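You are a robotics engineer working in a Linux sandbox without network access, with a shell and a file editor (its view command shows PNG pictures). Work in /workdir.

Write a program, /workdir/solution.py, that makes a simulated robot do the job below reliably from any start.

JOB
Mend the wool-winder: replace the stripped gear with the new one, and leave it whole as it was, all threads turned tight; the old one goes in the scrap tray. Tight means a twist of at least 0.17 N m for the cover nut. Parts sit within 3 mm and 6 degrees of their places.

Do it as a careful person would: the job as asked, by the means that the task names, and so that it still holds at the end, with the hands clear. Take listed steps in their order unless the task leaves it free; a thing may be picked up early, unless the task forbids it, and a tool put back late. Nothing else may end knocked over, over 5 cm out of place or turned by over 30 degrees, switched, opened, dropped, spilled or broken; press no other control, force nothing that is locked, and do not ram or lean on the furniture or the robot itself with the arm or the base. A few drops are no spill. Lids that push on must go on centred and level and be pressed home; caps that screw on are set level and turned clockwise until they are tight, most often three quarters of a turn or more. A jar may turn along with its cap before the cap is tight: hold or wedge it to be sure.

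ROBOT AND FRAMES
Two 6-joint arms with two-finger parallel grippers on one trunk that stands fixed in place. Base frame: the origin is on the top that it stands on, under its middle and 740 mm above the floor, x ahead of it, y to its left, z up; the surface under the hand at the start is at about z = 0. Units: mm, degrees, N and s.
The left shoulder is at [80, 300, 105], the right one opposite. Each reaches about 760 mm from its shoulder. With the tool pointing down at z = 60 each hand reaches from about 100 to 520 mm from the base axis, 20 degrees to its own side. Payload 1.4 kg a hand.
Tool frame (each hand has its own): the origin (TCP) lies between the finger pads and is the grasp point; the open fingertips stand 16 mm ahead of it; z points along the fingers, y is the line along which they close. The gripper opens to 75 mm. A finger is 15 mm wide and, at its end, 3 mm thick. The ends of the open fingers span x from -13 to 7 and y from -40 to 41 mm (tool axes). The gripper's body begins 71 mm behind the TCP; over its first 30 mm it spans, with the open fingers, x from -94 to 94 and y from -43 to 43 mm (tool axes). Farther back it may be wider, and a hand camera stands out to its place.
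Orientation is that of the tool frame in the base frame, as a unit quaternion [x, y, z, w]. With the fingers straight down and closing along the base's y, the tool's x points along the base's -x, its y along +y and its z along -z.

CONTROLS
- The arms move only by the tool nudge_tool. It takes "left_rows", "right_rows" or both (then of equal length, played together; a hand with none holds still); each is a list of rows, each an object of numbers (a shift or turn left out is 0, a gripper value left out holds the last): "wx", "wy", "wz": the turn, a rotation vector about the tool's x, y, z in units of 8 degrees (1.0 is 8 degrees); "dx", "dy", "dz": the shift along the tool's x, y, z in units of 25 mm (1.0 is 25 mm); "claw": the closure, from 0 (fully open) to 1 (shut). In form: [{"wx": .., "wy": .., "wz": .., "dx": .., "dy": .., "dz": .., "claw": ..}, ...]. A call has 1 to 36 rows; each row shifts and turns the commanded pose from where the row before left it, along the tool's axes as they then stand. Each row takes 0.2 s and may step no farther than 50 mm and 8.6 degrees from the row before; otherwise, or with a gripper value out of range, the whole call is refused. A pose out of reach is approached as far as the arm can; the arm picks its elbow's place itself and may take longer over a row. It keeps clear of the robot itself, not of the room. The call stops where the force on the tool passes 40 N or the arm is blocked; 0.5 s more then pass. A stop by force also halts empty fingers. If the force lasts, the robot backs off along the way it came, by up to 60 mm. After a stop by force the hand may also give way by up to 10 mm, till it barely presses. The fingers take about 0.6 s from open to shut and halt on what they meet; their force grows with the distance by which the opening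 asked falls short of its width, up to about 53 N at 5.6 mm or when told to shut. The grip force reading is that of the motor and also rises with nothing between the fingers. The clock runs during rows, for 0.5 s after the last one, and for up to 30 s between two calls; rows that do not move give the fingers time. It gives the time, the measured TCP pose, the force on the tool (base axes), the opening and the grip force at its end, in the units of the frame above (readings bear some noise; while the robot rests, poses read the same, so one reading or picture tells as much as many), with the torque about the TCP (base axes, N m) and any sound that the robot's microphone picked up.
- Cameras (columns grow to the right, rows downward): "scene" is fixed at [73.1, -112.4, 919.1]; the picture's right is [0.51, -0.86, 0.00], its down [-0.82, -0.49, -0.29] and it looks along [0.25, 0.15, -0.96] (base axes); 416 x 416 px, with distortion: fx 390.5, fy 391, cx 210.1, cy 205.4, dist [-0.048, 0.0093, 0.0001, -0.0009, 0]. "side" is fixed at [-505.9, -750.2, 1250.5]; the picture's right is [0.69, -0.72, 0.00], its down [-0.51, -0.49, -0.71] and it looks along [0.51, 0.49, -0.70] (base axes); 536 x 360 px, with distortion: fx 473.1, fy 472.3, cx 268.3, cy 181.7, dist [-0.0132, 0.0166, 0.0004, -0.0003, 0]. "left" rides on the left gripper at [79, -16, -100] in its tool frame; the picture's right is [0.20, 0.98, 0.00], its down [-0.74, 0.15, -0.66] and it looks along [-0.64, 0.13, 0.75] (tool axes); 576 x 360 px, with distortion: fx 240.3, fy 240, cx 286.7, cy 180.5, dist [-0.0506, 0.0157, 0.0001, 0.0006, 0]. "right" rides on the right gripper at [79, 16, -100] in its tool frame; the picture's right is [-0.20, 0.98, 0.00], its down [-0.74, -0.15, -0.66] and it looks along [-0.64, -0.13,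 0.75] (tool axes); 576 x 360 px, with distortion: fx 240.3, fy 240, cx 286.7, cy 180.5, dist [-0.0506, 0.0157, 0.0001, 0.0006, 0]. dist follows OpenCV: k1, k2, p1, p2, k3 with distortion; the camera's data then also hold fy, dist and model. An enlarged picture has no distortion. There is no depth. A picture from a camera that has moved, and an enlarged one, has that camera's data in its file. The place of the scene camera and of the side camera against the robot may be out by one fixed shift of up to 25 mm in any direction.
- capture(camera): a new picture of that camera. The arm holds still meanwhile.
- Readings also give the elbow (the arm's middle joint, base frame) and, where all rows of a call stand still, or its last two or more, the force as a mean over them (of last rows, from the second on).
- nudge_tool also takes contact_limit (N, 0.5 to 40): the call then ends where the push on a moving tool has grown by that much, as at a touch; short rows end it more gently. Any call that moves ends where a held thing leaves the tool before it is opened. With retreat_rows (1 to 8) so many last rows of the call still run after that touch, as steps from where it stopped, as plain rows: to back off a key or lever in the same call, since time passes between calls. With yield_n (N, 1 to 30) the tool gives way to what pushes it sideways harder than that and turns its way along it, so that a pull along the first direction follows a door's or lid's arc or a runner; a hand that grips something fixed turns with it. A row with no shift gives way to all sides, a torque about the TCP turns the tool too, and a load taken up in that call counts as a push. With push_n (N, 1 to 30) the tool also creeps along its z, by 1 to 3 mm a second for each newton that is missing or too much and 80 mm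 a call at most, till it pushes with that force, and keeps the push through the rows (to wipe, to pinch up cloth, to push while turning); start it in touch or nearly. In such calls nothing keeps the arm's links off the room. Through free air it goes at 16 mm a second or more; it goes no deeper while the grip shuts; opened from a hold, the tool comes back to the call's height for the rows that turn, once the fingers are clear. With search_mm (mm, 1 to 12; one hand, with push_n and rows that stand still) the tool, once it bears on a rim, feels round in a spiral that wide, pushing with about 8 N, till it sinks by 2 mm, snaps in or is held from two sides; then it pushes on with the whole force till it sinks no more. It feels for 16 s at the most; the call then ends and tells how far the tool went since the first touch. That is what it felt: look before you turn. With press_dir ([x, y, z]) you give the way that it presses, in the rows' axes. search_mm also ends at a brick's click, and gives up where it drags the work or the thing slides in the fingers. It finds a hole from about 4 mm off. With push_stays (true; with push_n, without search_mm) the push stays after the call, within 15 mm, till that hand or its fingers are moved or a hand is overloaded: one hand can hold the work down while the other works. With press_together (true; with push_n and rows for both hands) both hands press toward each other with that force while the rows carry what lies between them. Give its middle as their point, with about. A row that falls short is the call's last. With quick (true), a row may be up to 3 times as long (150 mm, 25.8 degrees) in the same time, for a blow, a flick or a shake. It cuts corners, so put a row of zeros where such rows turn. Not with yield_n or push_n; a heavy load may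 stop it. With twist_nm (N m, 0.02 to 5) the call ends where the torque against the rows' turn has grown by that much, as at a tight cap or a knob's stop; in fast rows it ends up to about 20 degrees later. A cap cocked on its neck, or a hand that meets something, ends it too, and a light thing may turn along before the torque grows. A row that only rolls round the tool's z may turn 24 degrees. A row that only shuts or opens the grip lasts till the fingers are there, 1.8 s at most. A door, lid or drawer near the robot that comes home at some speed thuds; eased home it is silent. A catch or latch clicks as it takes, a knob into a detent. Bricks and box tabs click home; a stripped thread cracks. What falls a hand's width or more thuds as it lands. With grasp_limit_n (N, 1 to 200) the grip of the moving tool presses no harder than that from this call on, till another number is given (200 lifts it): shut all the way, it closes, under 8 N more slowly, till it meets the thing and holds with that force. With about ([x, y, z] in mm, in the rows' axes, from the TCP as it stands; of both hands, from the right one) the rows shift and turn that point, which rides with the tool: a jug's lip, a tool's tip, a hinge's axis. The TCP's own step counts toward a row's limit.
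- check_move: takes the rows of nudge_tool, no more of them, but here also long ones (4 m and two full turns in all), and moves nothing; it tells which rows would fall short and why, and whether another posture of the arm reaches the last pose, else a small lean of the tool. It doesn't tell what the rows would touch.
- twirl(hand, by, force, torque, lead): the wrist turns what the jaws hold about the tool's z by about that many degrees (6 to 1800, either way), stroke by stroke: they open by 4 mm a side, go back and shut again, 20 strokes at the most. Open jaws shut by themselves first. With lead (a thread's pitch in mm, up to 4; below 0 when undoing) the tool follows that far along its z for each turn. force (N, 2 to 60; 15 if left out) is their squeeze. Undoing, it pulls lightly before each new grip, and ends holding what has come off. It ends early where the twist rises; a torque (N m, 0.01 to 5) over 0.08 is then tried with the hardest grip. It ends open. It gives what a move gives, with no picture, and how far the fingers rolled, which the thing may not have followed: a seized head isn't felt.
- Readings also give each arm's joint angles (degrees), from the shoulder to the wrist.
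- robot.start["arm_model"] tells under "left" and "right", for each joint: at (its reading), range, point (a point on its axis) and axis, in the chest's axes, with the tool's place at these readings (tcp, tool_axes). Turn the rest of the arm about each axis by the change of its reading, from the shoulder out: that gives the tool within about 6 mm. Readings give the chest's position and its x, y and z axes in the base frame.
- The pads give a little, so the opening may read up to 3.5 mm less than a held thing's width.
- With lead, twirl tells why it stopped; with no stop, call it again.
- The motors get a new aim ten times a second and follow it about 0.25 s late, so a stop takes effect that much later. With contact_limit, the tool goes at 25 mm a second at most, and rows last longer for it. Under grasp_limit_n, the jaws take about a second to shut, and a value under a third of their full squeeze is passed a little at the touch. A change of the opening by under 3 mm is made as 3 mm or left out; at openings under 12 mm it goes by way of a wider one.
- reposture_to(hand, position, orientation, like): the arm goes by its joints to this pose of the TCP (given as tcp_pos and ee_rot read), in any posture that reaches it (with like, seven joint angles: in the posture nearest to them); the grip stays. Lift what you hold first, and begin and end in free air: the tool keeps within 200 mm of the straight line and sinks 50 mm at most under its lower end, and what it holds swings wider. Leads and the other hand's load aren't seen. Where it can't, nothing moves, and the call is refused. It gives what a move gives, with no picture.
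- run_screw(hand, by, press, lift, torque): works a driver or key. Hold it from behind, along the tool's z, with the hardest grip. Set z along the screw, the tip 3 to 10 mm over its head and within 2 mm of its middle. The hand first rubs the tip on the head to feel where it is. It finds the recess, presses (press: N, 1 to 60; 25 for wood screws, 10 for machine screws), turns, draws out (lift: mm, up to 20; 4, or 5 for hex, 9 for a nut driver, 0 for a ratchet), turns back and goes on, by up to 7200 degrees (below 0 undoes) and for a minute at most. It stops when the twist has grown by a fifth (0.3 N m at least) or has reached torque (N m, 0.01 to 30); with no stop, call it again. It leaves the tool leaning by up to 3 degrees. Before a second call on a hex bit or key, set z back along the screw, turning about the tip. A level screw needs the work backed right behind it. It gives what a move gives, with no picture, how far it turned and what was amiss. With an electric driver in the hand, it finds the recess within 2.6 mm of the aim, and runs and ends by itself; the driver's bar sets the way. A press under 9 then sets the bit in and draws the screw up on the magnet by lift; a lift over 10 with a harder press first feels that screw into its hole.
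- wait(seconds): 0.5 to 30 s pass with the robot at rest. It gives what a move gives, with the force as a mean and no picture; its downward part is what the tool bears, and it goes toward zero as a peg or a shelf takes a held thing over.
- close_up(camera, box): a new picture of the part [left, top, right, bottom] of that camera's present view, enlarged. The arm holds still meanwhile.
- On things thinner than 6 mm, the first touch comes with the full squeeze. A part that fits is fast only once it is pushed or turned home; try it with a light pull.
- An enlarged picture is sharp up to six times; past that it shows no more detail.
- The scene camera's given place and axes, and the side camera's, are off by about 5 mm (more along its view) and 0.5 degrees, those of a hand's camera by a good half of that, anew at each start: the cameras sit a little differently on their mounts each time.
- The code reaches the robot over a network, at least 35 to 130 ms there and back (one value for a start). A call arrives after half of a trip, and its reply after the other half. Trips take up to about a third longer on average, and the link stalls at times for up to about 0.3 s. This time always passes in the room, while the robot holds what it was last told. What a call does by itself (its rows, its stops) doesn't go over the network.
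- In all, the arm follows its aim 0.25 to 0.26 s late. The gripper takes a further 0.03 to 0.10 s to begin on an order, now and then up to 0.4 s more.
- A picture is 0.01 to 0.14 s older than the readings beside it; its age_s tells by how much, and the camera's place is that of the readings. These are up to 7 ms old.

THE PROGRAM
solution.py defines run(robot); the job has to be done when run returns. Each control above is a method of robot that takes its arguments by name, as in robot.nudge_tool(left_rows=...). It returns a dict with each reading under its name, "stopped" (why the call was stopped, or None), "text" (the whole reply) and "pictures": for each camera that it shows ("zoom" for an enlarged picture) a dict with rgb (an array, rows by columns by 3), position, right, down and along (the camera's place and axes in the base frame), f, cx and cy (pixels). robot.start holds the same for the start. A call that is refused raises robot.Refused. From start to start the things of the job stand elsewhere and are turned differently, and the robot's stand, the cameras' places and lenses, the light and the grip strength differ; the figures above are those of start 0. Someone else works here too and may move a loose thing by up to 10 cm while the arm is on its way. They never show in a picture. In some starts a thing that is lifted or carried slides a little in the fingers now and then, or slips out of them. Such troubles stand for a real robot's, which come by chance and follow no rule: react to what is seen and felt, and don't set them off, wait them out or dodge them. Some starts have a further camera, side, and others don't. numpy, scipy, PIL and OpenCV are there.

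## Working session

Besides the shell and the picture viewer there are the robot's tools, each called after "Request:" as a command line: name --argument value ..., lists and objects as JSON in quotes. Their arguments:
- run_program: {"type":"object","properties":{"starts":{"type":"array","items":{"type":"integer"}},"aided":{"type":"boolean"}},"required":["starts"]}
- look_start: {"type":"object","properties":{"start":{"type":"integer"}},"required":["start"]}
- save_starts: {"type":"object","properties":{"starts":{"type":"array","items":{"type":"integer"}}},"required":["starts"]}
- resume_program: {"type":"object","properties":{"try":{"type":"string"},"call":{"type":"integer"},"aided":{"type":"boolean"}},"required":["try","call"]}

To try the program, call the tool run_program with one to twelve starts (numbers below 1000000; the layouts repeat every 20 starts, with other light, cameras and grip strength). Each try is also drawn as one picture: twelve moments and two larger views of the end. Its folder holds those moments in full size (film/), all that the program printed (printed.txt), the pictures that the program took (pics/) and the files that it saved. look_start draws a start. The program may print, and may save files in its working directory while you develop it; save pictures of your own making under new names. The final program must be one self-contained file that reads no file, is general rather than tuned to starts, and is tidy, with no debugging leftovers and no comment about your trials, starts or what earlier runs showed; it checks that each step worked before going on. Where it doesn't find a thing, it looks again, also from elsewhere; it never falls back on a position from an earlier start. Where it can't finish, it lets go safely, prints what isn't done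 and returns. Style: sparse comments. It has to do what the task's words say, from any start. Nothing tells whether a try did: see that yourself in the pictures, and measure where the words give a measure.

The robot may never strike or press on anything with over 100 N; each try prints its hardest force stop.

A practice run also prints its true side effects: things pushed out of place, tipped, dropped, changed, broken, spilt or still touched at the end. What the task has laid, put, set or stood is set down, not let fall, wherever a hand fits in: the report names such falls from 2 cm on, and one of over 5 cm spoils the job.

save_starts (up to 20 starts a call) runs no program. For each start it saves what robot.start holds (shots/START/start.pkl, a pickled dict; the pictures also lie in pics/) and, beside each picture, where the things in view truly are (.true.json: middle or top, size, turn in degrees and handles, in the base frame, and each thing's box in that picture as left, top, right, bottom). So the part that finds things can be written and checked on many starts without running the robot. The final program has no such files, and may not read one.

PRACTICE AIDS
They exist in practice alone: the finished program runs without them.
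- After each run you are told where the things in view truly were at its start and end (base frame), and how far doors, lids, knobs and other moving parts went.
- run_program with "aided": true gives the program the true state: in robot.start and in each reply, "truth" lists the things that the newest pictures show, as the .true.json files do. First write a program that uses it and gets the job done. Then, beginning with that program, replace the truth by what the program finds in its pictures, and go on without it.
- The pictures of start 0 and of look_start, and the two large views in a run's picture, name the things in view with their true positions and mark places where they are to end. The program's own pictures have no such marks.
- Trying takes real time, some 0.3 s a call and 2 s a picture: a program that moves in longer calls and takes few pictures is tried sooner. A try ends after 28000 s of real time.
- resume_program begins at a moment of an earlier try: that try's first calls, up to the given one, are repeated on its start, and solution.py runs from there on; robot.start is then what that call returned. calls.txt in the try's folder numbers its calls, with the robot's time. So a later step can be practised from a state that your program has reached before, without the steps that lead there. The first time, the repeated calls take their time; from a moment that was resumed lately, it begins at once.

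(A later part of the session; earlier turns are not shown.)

```bash
cd /workdir && cat src/e_arm* src/f_hand*
```

```text
# ---------------------------------------------------------------- arms

JOINTS = [0, 1, 3, 4, 5, 6]
STIFFNESS = np.array([375, 375, 375, 22, 15, 15])


def spin(axis, point, degrees):
    R = cv2.Rodrigues(axis * np.radians(degrees))[0]
    return frame(point - R @ point, R)


def downward(p, yaw):
    """The tool pointing down; at yaw 0 it closes along y and its camera is toward -x."""
    return frame(p, turn((0, 0, yaw)) @ np.diag([-1.0, 1, -1]))


def tool_yaw(T):
    return yaw_of(T @ downward((0, 0, 0), 0))


class Chain:
    def __init__(self, model, chest):
        self.axes = unit(np.array(model['axis'], float)[JOINTS])
        self.points = np.array(model['point'], float)[JOINTS] + chest
        self.home, self.limits = np.array(model['at'], float)[JOINTS], np.array(model['range'], float)[JOINTS]
        self.tool = frame(np.array(model['tcp']) + chest, Rotation.from_matrix(np.array(model['tool_axes']).T).as_matrix())

    def forward(self, q):
        T, axes, points = np.eye(4), [], []
        for axis, point, angle in zip(self.axes, self.points, q - self.home):
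            axes.append(T[:3, :3] @ axis)
            points.append(T[:3, :3] @ point + T[:3, 3])
            T = T @ spin(axis, point, angle)
        return T @ self.tool, np.array(axes), np.array(points)

    def solve(self, target, seed=None):
        """The joint angles for a pose, whatever their limits; None if it is out of reach."""
        if seed is None:
            reach = target[:2, 3] - self.points[0, :2]
            azimuth = np.degrees(np.arctan2(reach[1], reach[0]))
            roll = wrap(np.degrees(np.arctan2(-target[0, 1], target[1, 1])) - azimuth)
            seed = self.home + [azimuth * self.axes[0, 2], 0, 10, -10, 0, roll * np.sign(self.axes[5, 2])]
        q = np.array(seed, float)
        for _ in range(25):
            T, axes, points = self.forward(q)
            error = np.r_[target[:3, 3] - T[:3, 3], 150 * cv2.Rodrigues(target[:3, :3] @ T[:3, :3].T)[0][:, 0]]
            if norm(error) < 0.1:
                return q
            J = np.c_[np.cross(axes, T[:3, 3] - points), 150 * axes].T
            step = np.degrees(np.linalg.solve(J.T @ J + 20 * np.eye(6), J.T @ error))
            q += step * min(1, 25 / np.abs(step).max())
        return None

    def slack(self, q):
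        return float(np.minimum(q - self.limits[:, 0], self.limits[:, 1] - q).min())

    def bent(self, read, q, errors):
        """Where the tool is when it reads so. errors: 6 joint offsets, 3 sags, the tilt and height of the foot."""
        _, axes, points = self.forward(q)
        angles = errors[:6].copy()
        angles[1:4] += errors[6:9] * norm((points[5] - points[1:4])[:, :2], axis=1) / 300
        T = frame(points[0] + (0, 0, errors[11]), turn((errors[9], errors[10], 0))) @ frame(-points[0])
        for axis, point, angle in zip(axes, points, angles):
            T = T @ spin(axis, point, angle)
        return T @ read


class Belief:
    """A Kalman filter over both arms' errors, their cameras' seats and the winder's place on the board."""

    ARM = np.array([0.4, 0.6, 0.6, 1.8, 1.8, 1.8, 0.6, 0.6, 0.6, 0.3, 0.3, 2.0])
    SEAT = np.array([0.25, 0.2, 0.5, 0.3, 0.3, 0.3])
    NOISE = np.array([0.4, 0.4, 0.25, 0.08, 0.08, 0.1])

    def __init__(self):
        self.x = np.zeros(39)
        self.P = np.diag(np.r_[self.ARM, self.SEAT, self.ARM, self.SEAT, 50, 50, 10] ** 2)
        self.play = {'left': np.zeros(3), 'right': np.zeros(3)}

    def winder(self, x=None):
        x = self.x if x is None else x
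        return flat(x[36], x[37], 0, x[38])

    def loosen(self, mm, degrees):
        self.P[36:, 36:] += np.diag([mm, mm, degrees]) ** 2

    def set_winder(self, T):
        self.x[36:] = T[0, 3], T[1, 3], yaw_of(T)
        self.loosen(30, 10)

    def tool(self, arm, read, q, x=None):
        x = self.x if x is None else x
        return frame(self.play[arm.name]) @ arm.chain.bent(read, q, x[arm.slot:arm.slot + 12])

    def seat(self, arm, x=None):
        x = self.x if x is None else x
        return twist(x[arm.slot + 12:arm.slot + 18]) @ arm.camera_seat

    def update(self, arm, fit, centre):
        """Take in a sighting of the winder. What stays unexplained counts as play, till the next one."""
        pivot = frame(centre)
        self.play[arm.name] = np.zeros(3)

        def miss(x):
            seen = self.tool(arm, arm.read, arm.q, x) @ self.seat(arm, x) @ fit.T
            return untwist(inv(self.winder(x) @ pivot) @ seen @ pivot)

        joints = np.arange(arm.slot, arm.slot + 6)
        self.P[joints, joints] += 0.015 ** 2
        gap = miss(self.x)
        H = np.array([miss(self.x + 0.01 * e) - gap for e in np.eye(39)]).T / 0.01
        noise = 2 * inv(fit.info) + np.diag(self.NOISE ** 2)
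        if gap @ np.linalg.solve(H @ self.P @ H.T + noise, gap) > 40:
            self.loosen(10, 5)
        S = H @ self.P @ H.T + noise
        if gap @ np.linalg.solve(S, gap) > 40:
            S += 10 * noise
        gain = self.P @ H.T @ inv(S)
        self.x -= gain @ gap
        self.P -= gain @ S @ gain.T
        self.play[arm.name] = -self.winder()[:3, :3] @ (self.NOISE ** 2 * np.linalg.solve(noise, miss(self.x)))[:3]
        say('   winder', arm.name, '%.2f' % fit.match, fit.count, gap, 'play', self.play[arm.name], brief(self.winder()))


class Setback(Exception):
    """A step didn't work as planned."""


class Arm:
    """Takes and gives poses as the tool truly stands, so far as the belief knows it."""

    def __init__(self, robot, belief, name):
        self.robot, self.belief, self.name, self.slot = robot, belief, name, 18 * (name == 'right')
        self.chain = Chain(robot.start['arm_model'][name], np.array(robot.start['chest position']))
        self.foot = self.chain.points[0, :2]
        self.held, self.heard = None, ''
        self.note(robot.start)
        self.lens = View(robot.start['pictures'][name])
        self.mount = self.camera_seat = inv(self.read) @ self.lens.T

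    def note(self, reply):
        mine = {key[len(self.name) + 1:]: value for key, value in reply.items() if key.startswith(self.name + '_')}
        self.read = frame(mine['tcp_pos'], Rotation.from_quat(mine['ee_rot']).as_matrix())
        self.q, self.width = np.array(mine['joint angles'])[JOINTS], mine['grip_width']
        self.force, self.torque = np.array(mine.get('mean force', mine['force'])), np.array(mine['wrist_torque'])
        self.stopped = reply['stopped']
        self.heard += reply.get('heard') or ''

    def pose(self):
        return self.belief.tool(self, self.read, self.q)

    def camera(self):
        return self.pose() @ self.belief.seat(self)

    def skin(self):
        return put(self.pose(), hand_skin(round(self.width)))

    def azimuth(self, p):
        return float(np.degrees(np.arctan2(p[1] - self.foot[1], p[0] - self.foot[0])))

    def slack(self, T):
        """How far the joints keep from their limits at a pose."""
        q = self.chain.solve(T)
        return -1.0 if q is None else self.chain.slack(q - self.belief.x[self.slot:self.slot + 6])

    def leaned(self, T):
        """The pose, leaning outward as far as it has to for the wrist to get there."""
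        outward = turn((0, 0, self.azimuth(T[:3, 3])))[:, 1]
        for lean in range(0, 60, 3):
            leaning = frame(T[:3, 3], turn(-lean * outward) @ T[:3, :3])
            q = self.chain.solve(leaning)
            if q is not None and q[3] - self.belief.x[self.slot + 3] < self.chain.limits[3, 1] - 3:
                return leaning
        return T

    def line(self, A, B, mm=30.0, degrees=8.0):
        """Poses from A to B, swinging round the arm's foot and rolling the way that the wrist can."""
        def numbers(T):
            tilt = unit(np.cross((0, 0, -1), T[:3, 2])) * (180 - tilt_of(T))
            yaw = tool_yaw(frame(R=turn(-tilt)) @ T)
            azimuth = self.azimuth(T[:3, 3])
            return np.r_[azimuth, norm(T[:2, 3] - self.foot), T[2, 3], tilt[:2], azimuth + wrap(yaw - azimuth)]

        def pose(azimuth, radius, z, tilt_x, tilt_y, yaw):
            return frame(put(flat(*self.foot, z, azimuth), (radius, 0, 0)),
                         turn((tilt_x, tilt_y, 0)) @ downward((0, 0, 0), yaw)[:3, :3])

        a, b = numbers(A), numbers(B)
        count = int(max(norm((B - A)[:3, 3]) / mm, norm((b - a)[3:]) / degrees)) + 2
        steps = np.r_[0.5, np.ones(count - 2), 0.5]
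        return [pose(*v) for v in a + np.outer(np.cumsum(steps) / steps.sum(), b - a)]

    def reading_for(self, T, q):
        read = T
        for _ in range(2):
            q = self.chain.solve(read, q)
            if q is None:
                raise Setback('a pose is out of reach')
            read = read @ inv(self.belief.tool(self, read, q)) @ T
        return read, q

    def bearing(self, T, force, at=(0, 0, 0)):
        """Where to aim the soft joints so that the tool, held at T, bears with this force at a point of its own."""
        q = self.chain.solve(T, self.q)
        reached, axes, points = self.chain.forward(q)
        torques = np.cross(axes, put(T, at) - points) @ force / 1000
        return self.chain.forward(q + np.degrees(torques / STIFFNESS))[0] @ inv(reached) @ T

    def nudge(self, rows, **options):
        for first in range(0, len(rows), 36):
            self.note(self.robot.nudge_tool(**{self.name + '_rows': rows[first:first + 36]}, **options))
            if self.held and self.width < self.held.width - 5:
                raise Setback(f'the {self.held.name} has slipped out')
            if self.stopped:
                return False
        return True

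    def rows(self, poses, aim=None, split=True):
        """Rows through the poses, from where the tool is or else from where it was last aimed."""
        last, q = (self.read, self.q) if aim is None else self.reading_for(aim, self.q)
        rows = []
        for T in poses:
            read, q = self.reading_for(T, q)
            step = untwist(inv(last) @ read) / (25, 25, 25, 8, 8, 8)
            count = int(split * max(norm(step[:3]) / 1.95, norm(step[3:]) / 1.07)) + 1
            rows += [dict(zip(('dx', 'dy', 'dz', 'wx', 'wy', 'wz'), map(float, step / count)))] * count
            last = read
        return rows

    def follow(self, poses, aim=None, **options):
        return self.nudge(self.rows(poses, aim), **options)

    def go(self, T, mm=30.0, aim=None, **options):
        return self.follow(self.line(self.pose() if aim is None else aim, T, mm), aim, **options)

    def bear(self, T, force, aim, at=(0, 0, 0)):
        """Pull up, or with a force below 0 push down, keeping the pose T; gives the new aim."""
        goal = self.bearing(T, np.array([0.0, 0, force]), at)
        self.go(goal, 1.5, aim)
        say('   bear', self.name, force, (self.pose() - T)[:3, 3], turn_of(self.pose() @ inv(T)), self.force, self.width)
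        return goal

    def lower(self, T, beyond):
        """Go down toward a pose, or that far beyond it, till something is met; gives the height over it."""
        height = np.inf
        for _ in range(4):
            met = not self.go(raised(T, -beyond), 1.2, contact_limit=5)
            height, before = (self.pose() - T)[2, 3], height
            say('   lower', (self.pose() - T)[:3, 3], turn_of(self.pose() @ inv(T)), self.force, met)
            if not met or height < 1 or before - height < 1:
                break
        return height

    def settle(self, T, within=0.4, tries=4):
        for _ in range(tries):
            miss = untwist(inv(T) @ self.pose())
            if norm(miss[:2]) < within and abs(miss[2]) < 1.5 and norm(miss[3:]) < 0.6:
                break
            self.follow([T])

    def jaws(self, width, force=200):
        self.nudge([{'claw': float(np.clip(1 - width / 75, 0, 1))}], grasp_limit_n=force)

    def look(self, spots=(), whole=True):
        """Pictures of the hand's camera: the whole view and an enlarged one of each (point, size) in it."""
        views = [View(self.robot.capture(camera=self.name)['pictures'][self.name])] if whole else []
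        back, size = inv(self.camera()), self.lens.size
        for point, mm in spots:
            P = put(back, point)
            uv = self.lens.project(P)
            if P[2] > 30 and self.lens.inside(uv, -20):
                half = size * np.clip(mm * self.lens.f / P[2] / size[1], 1 / 6, 0.7) / 2
                uv = np.clip(uv, half, size - half)
                box = [int(v) for v in np.r_[uv - half, uv + half]]
                views.append(View(self.robot.close_up(camera=self.name, box=box)['pictures']['zoom']))
        if views:
            self.read = views[-1].T @ inv(self.mount)
        return views

    def find_fingertips(self):
        """The camera's true seat, from the open fingertips in its view."""
        tool = self.pose()
        views = self.look([(put(tool, (0, side * self.width / 2, 6)), 50) for side in (-1, 1)])
        fit = Fit(views, fingertips(self.width), inv(self.camera_seat), [3, 3, 3, 0.3, 0.3, 0.3], (), (0, 0, 10))
        say('tips', '%.2f %.2f' % (fit.match_of(fit.solid == 0), fit.match_of(fit.solid == 1)), inv(fit.T)[:3, 3])
        found = min(fit.match_of(fit.solid == side) for side in (0, 1)) > 0.65
        if found:
            self.camera_seat = inv(fit.T)
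        return found
```

```bash
cd /workdir && cat src/g_bench*
```

```text
# ---------------------------------------------------------------- the bench

class Part:
    """T is its pose in the frame of its holder: the winder, an arm or, with None, the bench.

    It is gripped across its width with the TCP at the height grip, goes onto a peg that ends at the height peg,
    and looks the same after a turn by period.
    """

    def __init__(self, name, solids, seat, grip=0.0, width=0.0, peg=0.0, period=360):
        self.name, self.solids, self.seat, self.grip, self.width = name, solids, seat, grip, width
        self.peg, self.period, self.holder, self.T = peg, period, 'winder', seat
        self.skin, self.hulls = skin_of(solids), [planes_of(solid.points) for solid in solids]
        self.height, self.half = self.skin[:, 2].max(), np.abs(self.skin[:, :2]).max(0)
        look = solids[0].look
        body = skin_of([solid for solid in solids if solid.look == look])
        inner = (0.85 * body + 0.15 * body.mean(0))[::len(body) // 50 + 1]
        self.marks = [(look, True, inner), (look, False, outline(*self.half + 6 + 0.5 * body[0, 2], body[0, 2] / 2, 24))]


class Bench:
    """Where everything is, and the looks that keep it known."""

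    def __init__(self, robot):
        self.robot, self.belief = robot, Belief()
        self.left, self.right = self.arms = [Arm(robot, self.belief, name) for name in ('left', 'right')]
        self.base = Part('base', BASE, np.eye(4))
        self.cover = Part('cover', COVER, flat(np.mean(STUD_X), 0, COVER_FOOT), 22.5, 9.5, HUB_TOP)
        self.nuts = [Part('cover nut', NUT, flat(x, 0, NUT_FOOT), 21, 24, STUD_TOP, 36) for x in STUD_X]
        self.wheel = Part('hand wheel', WHEEL, flat(DRIVE_X, 0, 46.4), 17.5, 53.5, HUB_TOP)
        self.cone = Part('cone', CONE, flat(SPINDLE_X, 0, 46.4), 48, 29, HUB_TOP)
        self.old, self.new = (Part(name, solids, flat(IDLER_X, 0, 20, 7.5), 27.2, 15.5, PIN_TOP, 15)
                              for name, solids in (('stripped gear', OLD_GEAR), ('new gear', NEW_GEAR)))
        self.tray = Part('tray', TRAY, np.eye(4))
        self.parts = [self.base, self.cover, *self.nuts, self.wheel, self.cone, self.old, self.new, self.tray]
        self.new.holder = self.tray.holder = None
        self.board = flat(0, 0, -999)

    def other(self, arm):
        return self.right if arm is self.left else self.left

    def pose_of(self, part):
        if part.holder is None:
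            return part.T
        return (self.belief.winder() if part.holder == 'winder' else part.holder.pose()) @ part.T

    def assign(self, part, holder, T=None):
        """Note the part's holder, and its pose in the base frame if that has changed."""
        T = self.pose_of(part) if T is None else T
        for arm in self.arms:
            arm.held = part if arm is holder else None if arm.held is part else arm.held
        part.holder, part.T = holder, np.eye(4)
        part.T = inv(self.pose_of(part)) @ T

    def ground(self, point):
        return BOARD_TOP * bool((np.abs(put(inv(self.board), point)[:2]) < (375, 145)).all())

    def obstacles(self, arm, skip=(), other_hand=True):
        points = [put(self.pose_of(part), part.skin) for part in self.parts
                  if part not in skip and part.holder is not arm]
        points += [self.other(arm).skin()] * other_hand
        return np.vstack(points + [put(self.board, LEAFLET)])

    @staticmethod
    def clearance(points, poses, width, load=None, most=20.0):
        """How near the hand, and a part that it holds, comes to the points."""
        hulls, least = [solid.pieces[0] for solid in hand_solids(round(width))], most
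        for T in poses:
            local = (points - T[:3, 3]) @ T[:3, :3]
            near = local[local[:, 2] < 16 + most]
            near = near[(np.abs(near[:, :2]) < (100 + most, 70 + most)).all(1)]
            least = min(least, gap_to(hulls, near))
            if load:
                near = put(inv(load.T), local)
                least = min(least, gap_to(load.hulls, near[near[:, 2] > -most]))
        return least

    def screens(self, arm, parts):
        """All that may hide the parts from the arm's camera, in that camera's frame."""
        back = inv(arm.camera())
        found = [(solid, back @ self.pose_of(part)) for part in self.parts if part not in parts
                 for solid in part.solids]
        return found + [(solid, back @ other.pose()) for other in self.arms
                        for solid in finger_solids(round(other.width))]

    def sight_winder(self, arm, rough=False):
        """Bring the belief up to date from the hand's camera; False if that doesn't show the winder."""
        winder = self.belief.winder()
        parts = [part for part in self.parts if part.holder == 'winder']
        solids = [(solid, part.T) for part in parts for solid in part.solids]
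        centre = np.clip(put(inv(winder), arm.pose()[:3, 3]), (-110, -40, 40), (110, 40, 40))
        views = arm.look([(put(winder, (x, 0, 30)), 100) for x in (-95, -10, 85)])
        screens, fits = self.screens(arm, parts), []
        for span in (0, 20, 130)[rough:]:
            guess = inv(arm.camera()) @ winder
            if span:
                found, _ = search(views[0], arm.camera(), MARKS['base'], 0, winder[:2, 3], (span, span),
                                  yaw_of(winder) + np.linspace(-1, 1, 13) * (6 + span / 4), 3 + span / 20)
                guess = Fit(views[:1], solids, inv(arm.camera()) @ found, [10, 10, 10, 5, 5, 5], screens, centre,
                            (16, 8, 3)).T
            fits.append(Fit(views, solids, guess, [3, 3, 3, 1, 1, 1], screens, centre, (5, 2, 1)))
            if fits[-1].match > 0.6:
                break
        fit = max(fits, key=lambda fit: fit.match)
        say('   winder tries', ['%.2f' % f.match for f in fits], fit.count) if len(fits) > 1 else 0
        seen = fit.match > 0.48 and fit.count > 150
        if seen:
            self.belief.update(arm, fit, centre)
        return seen

    def sight(self, arm, part, sigma=(3, 3, 3, 0.7, 0.7, 5)):
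        """Bring a part's pose up to date from enlarged views; False if it isn't near where it was thought."""
        T, middle = self.pose_of(part), part.height / 2
        spots = [(x, 0, 5) for x in (-80, 0, 80)] if part is self.cover else [(0, 0, middle)]
        views = arm.look([(put(T, spot), 10 + 2 * np.hypot(part.half[1], middle)) for spot in spots], False)
        solids, screens = [(solid, np.eye(4)) for solid in part.solids], self.screens(arm, [part])
        phases = (0, -part.period / 3, part.period / 3) if part.period < 360 else (0,)
        fits = [Fit(views, solids, inv(arm.camera()) @ T @ flat(0, 0, 0, yaw), sigma, screens, (0, 0, middle),
                    (4, 1.8, 0.8)) for yaw in phases]
        fit = max(fits, key=lambda fit: fit.match + 0.03 * (fit is fits[0]))
        say('   sight', self.robot.n, part.name, '%.2f' % fit.match, fit.count, untwist(inv(T) @ arm.camera() @ fit.T), brief(arm.camera() @ fit.T))
        keep_fit(self, arm, part, fit)
        seen = fit.match > 0.45 and fit.count > 20
        if seen:
            self.assign(part, part.holder, arm.camera() @ fit.T)
        return seen

    def spot(self, arm, part, view, span):
        """Seek a loose part in the hand's view, that far round its last place."""
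        last = part.T
        yaws = yaw_of(last) + (np.linspace(-1, 1, 13) * (6 + span / 3) if part is self.cover else np.zeros(1))
        part.T, score = search(view, arm.camera(), part.marks, self.ground(last[:3, 3]), last[:2, 3], (span, span), yaws, 4,
                               self.screens(arm, [part]))
        say('   spot', part.name, span, '%.2f' % score, brief(part.T), 'was', brief(last))
        if score > 0.25 and self.sight(arm, part, (5, 5, 5, 1, 1, 8)):
            return True
        part.T = last
        return False
```

```bash
cd /workdir && cat src/h_handling* src/i_job*
```

```text
# ---------------------------------------------------------------- handling

class Handling(Bench):
    """Ways, grasps and free places, and taking up and setting down."""

    def way(self, arm, start, goal):
        """Corners of a way that goes up as little as clears everything, across and down."""
        other, points = self.other(arm), self.obstacles(arm)
        lowest = max(start[2, 3], goal[2, 3], 24 + (arm.held.T[2, 3] if arm.held else 28))
        for height, aside in product(np.arange(lowest, 260, 8), (0, 90)):
            ends = []
            for T in (start, goal):
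                over = arm.leaned(raised(T, height - T[2, 3]))
                if aside and norm((T - other.pose())[:3, 3]) < 250:
                    ends.append([raised(T, 20), arm.leaned(frame((0, aside * np.sign(arm.foot[1]), 0)) @ raised(over, 20))])
                else:
                    ends.append([T, over])
            if (self.clearance(points, arm.line(ends[0][1], ends[1][1], 12), arm.width, arm.held) > 7
                    and all(self.clearance(other.skin() if A is start or A is goal else points, arm.line(A, B, 12),
                                           arm.width, arm.held) > 4 for A, B in ends)):
                return [start, *ends[0], *ends[1][::-1], goal]
        raise Setback('there is no free way')

    def travel(self, arm, goal):
        start = arm.pose()
        near = norm((goal - start)[:2, 3]) < 15 and norm(turn_of(inv(start) @ goal)) < 10
        corners = [start, goal] if near else self.way(arm, start, goal)
        poses = [T for A, B in zip(corners, corners[1:]) if norm(untwist(inv(A) @ B)) > 0.1 for T in arm.line(A, B)]
        if not arm.follow([arm.leaned(T) for T in poses[:-1]] + [goal]) or norm((arm.pose() - goal)[:3, 3]) > 12:
            raise Setback('the hand was stopped on its way')

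    def rest(self, arm):
        side = np.sign(arm.foot[1])
        self.travel(arm, downward((210, side * 490, 150), side * 50))

    def make_way_for(self, arm):
        if abs(self.other(arm).pose()[1, 3]) < 470:
            self.rest(self.other(arm))

    @staticmethod
    def viewpoints(arm, point, back, z, rolls):
        poses = [downward(put(flat(point[0], point[1], z, yaw), (-back, 0, 0)), yaw)
                 for yaw in arm.azimuth(point) + np.array(rolls)]
        return [T for T in map(arm.leaned, poses) if norm(T[:2, 3] - arm.foot) > 110 and arm.slack(T) > 2]

    @staticmethod
    def reaches(arm, T, most=440):
        return 100 < norm(T[:2, 3] - arm.foot) < most

    @staticmethod
    def opening(part):
        return min(75, part.width + 20)

    @staticmethod
    def standoff(part):
        """How far over its grasp the fingertips are clear of a part."""
        return max(26, part.height + 24 - part.grip)

    def ease(self, arm, T, part, points):
        """How well the open hand gets to a pose and up from it: 1 with room to spare, below 0 not at all."""
        room = self.clearance(points, [raised(T, dz) for dz in (0, 12, 25)], self.opening(part))
        return min(1, (room - 1.5) / 8, (min(arm.slack(T), arm.slack(raised(T, 20))) - 2) / 6)

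    def easiest(self, arm, part, options):
        """Of the options, each with the tool's poses that it calls for, those that serve, the best first."""
        points, found = self.obstacles(arm, [part]), []
        for option, poses in options:
            ease = min(self.ease(arm, T, part, points) for T in poses)
            roll = max(abs(wrap(tool_yaw(T) - arm.azimuth(T[:3, 3]))) for T in poses)
            if ease > 0:
                found.append((ease - roll / 1000, option))
        if not found:
            raise Setback(f'the hand has no room at the {part.name}')
        return [option for _, option in sorted(found, key=lambda item: -item[0])]

    def grasps(self, arm, part, places):
        """The grasps, in the part's frame, that serve at all these poses of it."""
        if part is self.cover:
            grasps = [downward((HANDLE_X, 0, part.grip), yaw) for yaw in (90, 270)]
        else:
            grasps = [downward((0, 0, part.grip), yaw) for yaw in range(0, 360, 10)]
        return self.easiest(arm, part, [(grasp, [T @ grasp for T in places]) for grasp in grasps])

    def free_places(self, part, near, more=(), users=()):
        """Poses where the part stands clear of all else and in the users' reach, the handiest first.

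        They lie on the board or, for the parts that show up on wood, on the table just beyond its left end.
        """
        def cells(points):
            index = np.clip(np.round(points[..., 1::-1] / 4 + (37, 130)), 0, (74, 225)).astype(int)
            return index[..., 0], index[..., 1]

        back, surface, empty = inv(self.board), np.zeros((75, 226), np.uint8), np.ones((75, 226), np.uint8)
        surface[4:-4, 39:-4] = 1
        surface[4:-4, 1:35] = part in (self.wheel, self.cover, *self.nuts)
        for other, T in [(other, self.pose_of(other)) for other in self.parts if other is not part] + list(more):
            empty[cells(put(back @ T, other.skin))] = 0
        inside, free = (4 * cv2.distanceTransform(area, cv2.DIST_L2, 5) for area in (surface, empty))
        spots = np.array([(x, y, -BOARD_TOP * (x < -370)) for x in range(-504, 361, 12) for y in range(-132, 133, 12)])
        for user in users:
            spots = spots[np.abs(norm(put(self.board, spots)[:, :2] - user.foot, axis=1) - 300) < 130]
        rim, found = part.skin[part.skin[:, 2] < 3][::3], []
        wanted = {self.cone: 65, self.cover: 25}.get(part, 40)
        for swing in range(-90, 91, 15) if part is self.cover else [0]:
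            yaw = yaw_of(back @ self.pose_of(part)) + swing
            under = cells(spots[:, None] + rim @ turn((0, 0, yaw)).T)
            room, edge = free[under].min(1), inside[under].min(1)
            cost = norm(put(self.board, spots)[:, :2] - near, axis=1) + 6 * np.maximum(wanted - room, 0)
            cost += 4 * np.maximum(25 - edge, 0) - spots[:, 2] * (40 if part is self.cover else 10) + abs(swing) / 3
            found += [(cost[k], self.board @ flat(*spots[k], yaw)) for k in np.flatnonzero((room > 14) & (edge > 5))]
        return [T for _, T in sorted(found, key=lambda item: item[0])]

    def roomy_place(self, part, near, users, kept):
        """The handiest free place at which each user's hand has room, or None."""
        points = [np.vstack([self.obstacles(arm, [part], False)] + [put(T, other.skin) for other, T in kept])
                  for arm in users]

        def handiest(arm, around, T):
            grasp = inv(part.T) if part.holder is arm else downward((0, 0, part.grip), 90)
            turns = [arm.azimuth(T[:3, 3]) + roll - tool_yaw(T @ grasp) for roll in (0, 70, -70)]
            options = [T @ flat(0, 0, 0, yaw) for yaw in turns] if part.period < 360 else [T]
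            return max(((self.ease(arm, P @ grasp, part, around), P) for P in options), key=lambda item: item[0])

        best, best_ease = None, 0
        for rank, T in enumerate(self.free_places(part, near, kept, users)):
            found = [handiest(arm, around, T) for arm, around in zip(users, points)]
            if min(ease for ease, _ in found) > best_ease:
                best, best_ease = found[0][1], min(ease for ease, _ in found)
            if best_ease > max(0, 0.999 - rank / 100):
                break
        return best

    def parking(self, arm, shared=False):
        """A place for what the arm holds that leaves room for the cover and for passing the gears between the arms."""
        part, kept = arm.held, []
        if not shared and self.new.holder != 'winder':
            place = self.roomy_place(self.new, (250, -40), self.arms, kept)
            kept += [(self.wheel, place)] * (place is not None)
        if self.cover.holder == self.old.holder == 'winder':
            place = self.roomy_place(self.cover, self.belief.winder()[:2, 3], [self.left], kept)
            kept += [(self.cover, place)] * (place is not None)
        for count in range(len(kept), -1, -1):
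            place = self.roomy_place(part, self.pose_of(part)[:2, 3], [arm] + [self.other(arm)] * shared, kept[:count])
            if place is not None:
                return place
        raise Setback(f'there is no room for the {part.name}')

    def locate(self, arm, part):
        arm.jaws(75)
        for T in self.viewpoints(arm, part.T[:3, 3], 40, 130, (0, 60, -60, 105, -105))[:2]:
            self.travel(arm, T)
            view = arm.look()[0]
            if self.spot(arm, part, view, 16) or self.spot(arm, part, view, 130):
                return
        raise Setback(f'the {part.name} is not to be seen')

    def approach(self, arm, part, grasp):
        """Bring the open fingers round a part, by sight."""
        arm.jaws(self.opening(part))
        for _ in range(2):
            thought = self.pose_of(part)
            self.travel(arm, arm.leaned(raised(thought @ grasp, self.standoff(part))))
            if not (self.sight_winder(arm) if part.holder == 'winder' else self.sight(arm, part)):
                raise Setback(f'the {part.name} is not where it was')
            if norm((self.pose_of(part) - thought)[:3, 3]) < 6:
                break
        T = self.pose_of(part) @ grasp
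        self.travel(arm, arm.leaned(raised(T, self.standoff(part) - 5)))
        for _ in range(2):
            arm.go(T, 4, contact_limit=8)
            if (arm.pose() - T)[2, 3] < 3:
                break
        else:
            raise Setback(f'the hand does not get down to the {part.name}')
        arm.settle(T)
        say('   at grasp', untwist(inv(T) @ arm.pose()), arm.force)

    @staticmethod
    def grip(arm, part, force):
        arm.jaws(0, force)
        if abs(arm.width - part.width) > 3:
            raise Setback(f'the fingers have missed the {part.name}')

    def seize(self, arm, part, grasp):
        self.approach(arm, part, grasp)
        self.grip(arm, part, 40)
        self.assign(part, arm)
        part.T[1, 3] -= put(part.T, grasp[:3, 3])[1]

    def check_grip(self, arm):
        part = arm.held
        if not (self.sight(arm, part, (1.2, 1.2, 1.2, 1, 1, 4)) or self.sight(arm, part, (5, 5, 5, 8, 8, 8))):
            raise Setback(f'the {part.name} has shifted in the fingers')

    def pick_up(self, arm, part, place=None):
        """Take a loose part; if it lies too far off, the other arm fetches it first."""
        other = self.other(arm)
        if not self.reaches(arm, part.T):
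            if not self.reaches(other, part.T):
                raise Setback(f'the {part.name} is out of reach')
            self.pick_up(other, part)
            self.set_down(other, self.parking(other, True))
        self.make_way_for(arm)
        self.locate(arm, part)
        self.seize(arm, part, self.grasps(arm, part, [part.T] + [place] * (place is not None))[0])
        arm.go(raised(arm.pose(), 16))
        self.check_grip(arm)

    def let_go(self, arm, holder):
        part = arm.held
        self.assign(part, holder)
        arm.jaws(self.opening(part))
        arm.go(arm.leaned(raised(arm.pose(), self.standoff(part))))

    def set_down(self, arm, place):
        part = arm.held
        self.travel(arm, raised(place @ inv(part.T), 18))
        self.check_grip(arm)
        T = place @ inv(part.T)
        self.travel(arm, raised(T, 11))
        if not -11 < arm.lower(T, 14) < 9:
            raise Setback(f'the {part.name} does not come to stand at its place')
        self.let_go(arm, None)
        if not self.sight(arm, part):
            raise Setback(f'the {part.name} does not stand where it was set')
        tell(self, part.name, cam=arm.name)

    def offer(self, arm, seat):
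        """Bring the held part square over its peg, by sight; gives the tool's pose for its seat."""
        part = arm.held
        for height in [HUB_TOP + 12] + [part.peg + 2.5] * 4:
            over = raised(seat, height - seat[2, 3])
            goal = arm.leaned(self.belief.winder() @ over @ inv(part.T))
            self.travel(arm, goal)
            arm.settle(goal, 0.3)
            if not self.sight_winder(arm):
                raise Setback('the winder is not to be seen')
            self.check_grip(arm)
            miss = untwist(inv(self.belief.winder() @ over) @ self.pose_of(part))
            say('   offer', height, miss)
            if height < HUB_TOP + 12 and norm(miss[:2]) + np.radians(abs(miss[5])) * part.half[0] / 2 < 0.7:
                break
        return self.belief.winder() @ seat @ inv(part.T)

    def slip_on(self, arm, seat):
        """Lower the held part onto its peg; gives the tool's pose for its seat."""
        part = arm.held
        T = self.offer(arm, seat)
        entered = part.peg - seat[2, 3] - 1.5
        if arm.lower(T, 2) > entered:
            raise Setback(f'the {part.name} does not go onto its peg')
        return T


# ---------------------------------------------------------------- the job

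class Job(Handling):
    def survey(self):
        view = View(self.robot.capture(camera='scene')['pictures']['scene'])
        self.board, _ = search(view, view.T, MARKS['board'], BOARD_TOP, (300, 0), (100, 200), range(-102, -77, 4), 8)
        middle = self.board[:2, 3]
        winder, _ = search(view, view.T, MARKS['base'] + MARKS['winder'], 0, middle, (150, 370), range(-180, 180, 10), 12)
        self.tray.T, _ = search(view, view.T, MARKS['tray'], BOARD_TOP, middle, (190, 400), range(-180, 0, 12), 10)
        self.new.T, _ = search(view, view.T, MARKS['new gear'], BOARD_TOP, middle, (170, 400), [0], 5)
        self.belief.set_winder(winder)

    def prepare(self):
        for arm in self.arms:
            arm.jaws(75)
            self.rest(arm)
        self.survey()
        for arm in self.arms:
            for y in (400, 340, 280):
                self.travel(arm, downward((230, y * np.sign(arm.foot[1]), 150), 0))
                if arm.find_fingertips():
                    break
            else:
                raise Setback('a camera does not show its fingertips')
        surveyed = self.belief.winder()
        for arm, x, back, roll in ((self.left, -40, 40, 0), (self.left, -90, 40, 45), (self.left, 40, 40, -45),
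                                   (self.right, 60, 110, 0), (self.right, 100, 70, -50)):
            self.make_way_for(arm)
            for T in self.viewpoints(arm, put(self.belief.winder(), (x, 0, 0)), back, 155, [roll]):
                self.travel(arm, T)
                if not self.sight_winder(arm, roll == 0) and roll == 0:
                    raise Setback('the winder is not to be seen')
        self.rest(self.right)
        shift = frame((self.belief.winder() - surveyed)[:3, 3])
        self.board, self.tray.T, self.new.T = shift @ self.board, shift @ self.tray.T, shift @ self.new.T

    def hold_poses(self, arm, spots, hands):
        """Poses in which the shut hand bears on the winder: (merit, room from the other hand, pose, tip)."""
        points = np.vstack([put(self.pose_of(part), part.skin) for part in self.parts] + [put(self.board, LEAFLET)])
< truncated lines 294-297 >
...pot) + swing)) @ turn((0, -lean, 0)) @ downward(spot, roll - swing)[:3, :3]
            tip = np.r_[np.clip(-30 * R[2, :2], (-4, -2.5), (5, 2.5)), 16]
            T = frame(spot - R @ tip, R)
            room = self.clearance(others, [T, raised(T, 20)], 0, most=50)
            ease = min(1, (room - 5) / 25)
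            if ease > 0.2:
                ease = min(ease, (self.clearance(points, [raised(T, 12), raised(T, 30)], 0) - 3) / 5)
            if ease > 0.2:
                ease = min(ease, (min(arm.slack(T), arm.slack(raised(T, 30))) - 2) / 8)
            if ease > 0.2:
                found.append((ease * (1.2 - lean / 100 - abs(swing) / 1000 - rank / 6), room, T, tip))
        return sorted(found, key=lambda item: -item[0])

    def allowed_together(self, hold, grasp):
        """Whether the robot lets its hands come as near each other as that."""
        closer = frame(4 * unit((grasp - hold)[:3, 3]) - (0, 0, 3)) @ hold
        right = self.right.rows(self.right.line(self.right.pose(), closer, 150, 40), split=False)
        left = self.left.rows([raised(grasp, -2)], split=False)
        still = [{'dz': 0.0}]
        reply = self.robot.check_move(left_rows=still * len(right) + left, right_rows=right + still)
        say('   check', len(right), reply['text'][:300].replace('\n', ' | '))
        return f'row {len(right)}' not in reply['text'] and f'row {len(right) + 1}' not in reply['text']

    def hold_down(self, spots, grasp):
        """The right hand presses the winder to the board; gives its pose and aim."""
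        arm, winder, least = self.right, self.belief.winder(), 0
        arm.jaws(0, 20)
        for _, room, T, tip in self.hold_poses(arm, spots, [grasp, raised(grasp, 26)]):
            if room > least:
                say('   hold', room, brief(T), put(inv(winder) @ T, tip))
                if self.allowed_together(T, grasp):
                    break
                least = min(room + 2, 49)
        else:
            raise Setback('there is no room to hold the winder down')
        for height in (70, 25):
            self.travel(arm, arm.leaned(raised(self.belief.winder() @ inv(winder) @ T, height)))
            self.sight_winder(arm)
        T = self.belief.winder() @ inv(winder) @ T
        arm.go(raised(T, 6))
        arm.settle(raised(T, 6), 0.8)
        if abs(arm.lower(T, 7)) > 5:
            raise Setback('the right hand has missed the winder')
        aim = T = arm.pose()
        for force in (8, 16, 24):
            aim = arm.bear(T, -force, aim, tip)
        return T, aim

    def pull_off(self, part, spots):
        if part.holder != 'winder':
            return
        arm, other, seated = self.left, self.right, self.pose_of(part)
        grasps = self.grasps(arm, part, [seated])
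        grasp = min(grasps[:len(grasps) * 3 // 4 + 1], key=lambda G: put(G, hand_skin(75))[:, 0].max())
        arm.jaws(self.opening(part))
        self.travel(arm, arm.leaned(raised(seated @ grasp, self.standoff(part))))
        if not self.sight_winder(arm) or norm((self.pose_of(part) - seated)[:3, 3]) > 10:
            raise Setback('the winder is not where it was')
        hold, hold_aim = self.hold_down(spots, seated @ grasp)
        self.seize(arm, part, grasp)
        aim = T = arm.pose()
        arm.heard = ''
        for force in range(4, 45, 4):
            aim = arm.bear(T, force, aim)
            if 'pop' in arm.heard or (arm.pose() - T)[2, 3] > 7 or arm.force[2] < -28:
                break
        if 'pop' not in arm.heard and arm.force[2] < -5:
            arm.go(T, 2, aim)
            self.let_go(arm, 'winder')
            part.T = part.seat
            raise Setback(f'the {part.name} does not come off')
        arm.go(raised(T, 22), 4)
        tell(self, 'base', part.name)
        other.go(hold, 1.5, hold_aim)
        other.go(raised(other.pose(), 12), 4)
        self.rest(other)
        self.check_grip(arm)
        self.set_down(arm, self.parking(arm))

    def lift_off(self, part, shared=False):
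        if part.holder != 'winder':
            return
        arm = self.left
        self.make_way_for(arm)
        self.seize(arm, part, self.grasps(arm, part, [self.pose_of(part)])[0])
        clear = raised(arm.pose(), part.peg + 6 - part.seat[2, 3])
        if not any(arm.go(clear, 2, contact_limit=8) for _ in range(2)):
            self.let_go(arm, 'winder')
            raise Setback(f'the {part.name} sticks')
        self.check_grip(arm)
        self.set_down(arm, self.parking(arm, shared))

    def scrap(self, part):
        arm = self.right
        self.pick_up(arm, part)
        for T in self.viewpoints(arm, self.tray.T[:3, 3], -10, 115, (0, 60, -60, 105, -105))[:2]:
            self.travel(arm, T)
            view = arm.look()[0]
            tray, score = search(view, arm.camera(), MARKS['tray'], BOARD_TOP, self.tray.T[:2, 3], (120, 120),
                                 yaw_of(self.tray.T) + np.arange(-30, 31, 10), 8, self.screens(arm, [self.tray]))
            say('   tray', '%.2f' % score, brief(tray), 'was', brief(self.tray.T))
            if score > 0.3:
                break
        else:
            raise Setback('the scrap tray is not to be seen')
        self.tray.T = tray
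        places = [flat(*tray[:2, 3], BOARD_TOP + 4, yaw) for yaw in range(0, 360, 15)]
        self.set_down(arm, self.easiest(arm, part, [(T, [T @ inv(part.T)]) for T in places])[0])

    def sits(self, part):
        """Whether the part, seen from the hand above it, is in its seat."""
        arm = self.left
        if not (self.sight_winder(arm) and self.sight(arm, part, (1.5, 1.5, 2, 1, 1, 4))):
            return False
        miss = untwist(inv(part.seat) @ part.T)
        say('   seat', miss)
        tell(self, 'base', part.name)
        return max(norm(miss[:2]), miss[2]) < 2.8 and norm(miss[3:5]) < 4

    def check_seat(self, part):
        if not self.sits(part):
            raise Setback(f'the {part.name} is not in its seat')
        part.T = part.seat @ flat(0, 0, 0, yaw_of(inv(part.seat) @ part.T))

    def lay_on(self, part):
        arm = self.left
        self.lift_off(part)
        self.pick_up(arm, part, self.belief.winder() @ part.seat if part.period == 360 else None)
        seats = [part.seat @ flat(0, 0, 0, yaw) for yaw in range(0, 360, part.period)]
        self.slip_on(arm, self.easiest(arm, part, [(S, [self.belief.winder() @ S @ inv(part.T)]) for S in seats])[0])
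        self.let_go(arm, 'winder')
        self.check_seat(part)

    def press_on(self, part):
        arm = self.left
        arm.heard = ''
        if part.holder == 'winder':
            self.seize(arm, part, self.grasps(arm, part, [self.pose_of(part)])[0])
            T = arm.pose()
        else:
            self.pick_up(arm, part, self.belief.winder() @ part.seat)
            T = self.slip_on(arm, part.seat)
        aim = arm.pose()
        for force in range(4, 37, 4):
            home = 'snap' in arm.heard
            aim = arm.bear(raised(T, (arm.pose() - T)[2, 3]), -force, aim)
            if home or arm.force[2] > 29:
                break
        arm.go(T, 2, aim)
        self.let_go(arm, 'winder')
        self.check_seat(part)

    def nut_grasp(self, nut, sense, firm):
        """The pose from which the hand can turn a nut farthest one way, and by how much.

        Light grips stay high enough for the fingers to pass over the yarn guide.
        """
        arm, points, best, span = self.left, self.obstacles(self.left, [nut]), [], []
        rise = max(nut.T[2, 3] - NUT_FOOT, 0) if nut.holder == 'winder' else THREAD
        p = put(self.belief.winder() @ nut.seat, (0, 0, max(nut.grip + rise, 0 if firm else 26)))
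        for yaw in arm.azimuth(p) + sense * np.arange(-120, 121, 4):
            T = downward(p, yaw)
            span = span + [yaw] if self.clearance(points, [T], nut.width + 8) > 2.5 and arm.slack(T) > 3.5 else []
            best = max(best, span, key=len)
        if len(best) < 8:
            raise Setback('the hand has no room to turn the cover nut')
        return downward(p, best[0]), best[-1] - best[0]

    def grip_nut(self, nut, sense, firm):
        arm = self.left
        T, by = self.nut_grasp(nut, sense, firm)
        arm.jaws(nut.width + 8)
        over = [raised(P, max(arm.pose()[2, 3], T[2, 3]) - P[2, 3]) for P in (arm.pose(), T)]
        arm.follow([over[0], *arm.line(*over), T])
        arm.settle(T, 0.8, 2)
        self.grip(arm, nut, 200 if firm else 25)
        return T, by

    def turn_nut(self, nut, T, by, push=0.0, **options):
        """Turn the gripped nut from the tool's pose T along its thread; gives the last pose aimed at."""
        arm, stud = self.left, frame(put(self.belief.winder(), nut.seat[:3, 3]))
        poses = [stud @ flat(0, 0, PITCH * angle / 360, angle) @ inv(stud) @ T
                 for angle in np.linspace(0, by, int(abs(by) / 8.2) + 2)[1:]]
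        arm.follow([arm.bearing(P, np.array([0, 0, -push])) for P in poses] if push else poses, T, **options)
        turned = by / 2 + wrap(tool_yaw(arm.pose()) - tool_yaw(T) - by / 2)
        nut.T = nut.T @ flat(0, 0, PITCH * turned / 360, turned)
        say('   turned %.0f of %.0f rise %.2f' % (turned, by, nut.T[2, 3] - NUT_FOOT), (arm.pose() - poses[-1])[:3, 3], arm.force, arm.torque, arm.width)
        return poses[-1]

    def nut_comes_off(self, T):
        arm = self.left
        aim = arm.bear(T, 7, T)
        if arm.force[2] > -3 and any(arm.go(raised(T, 12), 1.2, contact_limit=4) for _ in range(2)):
            return True
        arm.go(T, 2, None if arm.stopped else aim)
        return False

    def unscrew(self, nut):
        if nut.holder != 'winder':
            return
        arm, firm, turned = self.left, True, 0
        self.make_way_for(arm)
        T, by = self.nut_grasp(nut, 1, True)
        self.approach(arm, nut, inv(self.pose_of(nut)) @ downward(T[:3, 3], tool_yaw(T) + by / 2))
        while turned < 12 * 360:
            T, by = self.grip_nut(nut, 1, firm)
            T, turned = self.turn_nut(nut, T, by), turned + by
            firm = arm.torque[2] < -0.18
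            nut.T[2, 3] = NUT_FOOT if firm else min(nut.T[2, 3], NUT_FOOT + THREAD)
            if nut.T[2, 3] > NUT_FOOT + THREAD - 0.3 and self.nut_comes_off(T):
                break
        else:
            raise Setback('the cover nut does not come off')
        self.assign(nut, arm, raised(self.pose_of(nut), (arm.pose() - T)[2, 3]))
        arm.jaws(0, 40)
        self.check_grip(arm)
        self.set_down(arm, self.parking(arm))

    def tighten(self, nut, idle):
        """Creep on till the twist, less what the wrist reads when idle, is well over the one asked."""
        arm, felt = self.left, [0, 0]
        T, by = self.grip_nut(nut, -1, True)
        for step in range(int(-by / 2.5)):
            T = self.turn_nut(nut, T, -2.5)
            felt.append(arm.torque[2] - idle)
            if np.mean(felt[-3:]) > 1.5 * TIGHT:
                return True
            if step > 10 and np.mean(felt[-3:]) < 0.4 * TIGHT or step > 24:
                break
        return False

    def screw_on(self, nut):
        arm, idle, turned = self.left, [], 0
        if nut.holder == 'winder':
            nut.T = raised(nut.seat, np.clip(nut.T[2, 3] - NUT_FOOT, 0, THREAD))
            self.unscrew(nut)
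        self.pick_up(arm, nut)
        T, by = self.nut_grasp(nut, -1, False)
        seat = nut.seat @ flat(0, 0, 0, tool_yaw(T) - 4 - tool_yaw(self.belief.winder() @ nut.seat @ inv(nut.T)))
        T = self.slip_on(arm, seat)
        T, by = raised(T, (arm.pose() - T)[2, 3]), by + 4
        self.assign(nut, 'winder', self.belief.winder() @ raised(seat, THREAD))
        while turned < 12 * 360:
            self.turn_nut(nut, T, by, 3.0 * (turned < 400), twist_nm=0.13)
            turned -= by
            if not arm.stopped and arm.torque[2] < 0.18:
                idle.append(arm.torque[2])
            elif self.tighten(nut, np.median(idle or [0.05])):
                break
            T, by = self.grip_nut(nut, -1, False)
        else:
            raise Setback('the cover nut does not get tight')
        arm.jaws(nut.width + 8)
        arm.go(raised(arm.pose(), self.standoff(nut)))
        nut.T[2, 3] = NUT_FOOT
        self.check_seat(nut)

    def recover(self):
        """Get the hands free and away, and find the winder again."""
        for arm in self.arms:
            if arm.held and arm.width < arm.held.width - 5:
                part, T = arm.held, self.pose_of(arm.held)
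                self.assign(part, None, flat(*T[:2, 3], BOARD_TOP, yaw_of(T)))
                checkpoint(self, 'dropped ' + part.name)
            if not arm.held and arm.width > 3:
                arm.jaws(min(75, arm.width + 10))
            arm.go(arm.leaned(raised(arm.pose(), np.clip(150 - arm.pose()[2, 3], 0, 25))), 3, contact_limit=10)
        for arm in self.arms:
            if arm.held:
                self.make_way_for(arm)
                self.set_down(arm, self.parking(arm))

    def attempt(self, step, *things):
        for tries in range(5):
            try:
                if tries:
                    self.recover()
                say('=====', step.__name__, getattr(things[0], 'name', '') if things else '', 'n', self.robot.n, 't %.0f' % self.robot.t, time.strftime('%H:%M:%S'))
                step(*things)
                checkpoint(self, step.__name__)
                return True
            except (Setback, self.robot.Refused) as trouble:
                print('Setback:', trouble)
                say('SETBACK', trouble); tell(self, ''); checkpoint(self, 'setback')
        return False

    def plan(self):
        return [('find the things', self.prepare),
                ('take the cone off', self.pull_off, self.cone, [(112, -8, 19.7)]),
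                ('take the hand wheel off', self.pull_off, self.wheel, [(47, 0, NUT_FOOT), (76, 0, NUT_FOOT + 18)]),
                *[('undo a cover nut', self.unscrew, nut) for nut in self.nuts],
                ('take the cover off', self.lift_off, self.cover),
                ('take the stripped gear out', self.lift_off, self.old, True),
                ('put it in the scrap tray', self.scrap, self.old),
                ('fit the new gear', self.lay_on, self.new),
                ('put the cover on', self.lay_on, self.cover),
                *[('screw a cover nut tight', self.screw_on, nut) for nut in self.nuts],
                ('press the hand wheel on', self.press_on, self.wheel),
                ('press the cone on', self.press_on, self.cone)]

    def withdraw(self):
        for arm in self.arms:
            self.rest(arm)

    def work(self, steps):
        while steps and self.attempt(*steps[0][1:]):
            steps.pop(0)
        if steps:
            print('Not done:', '; '.join(step[0] for step in steps))
            self.attempt(self.recover)
        self.attempt(self.withdraw)


def run(robot):
    job = Job(robot)
    job.work(job.plan())
```

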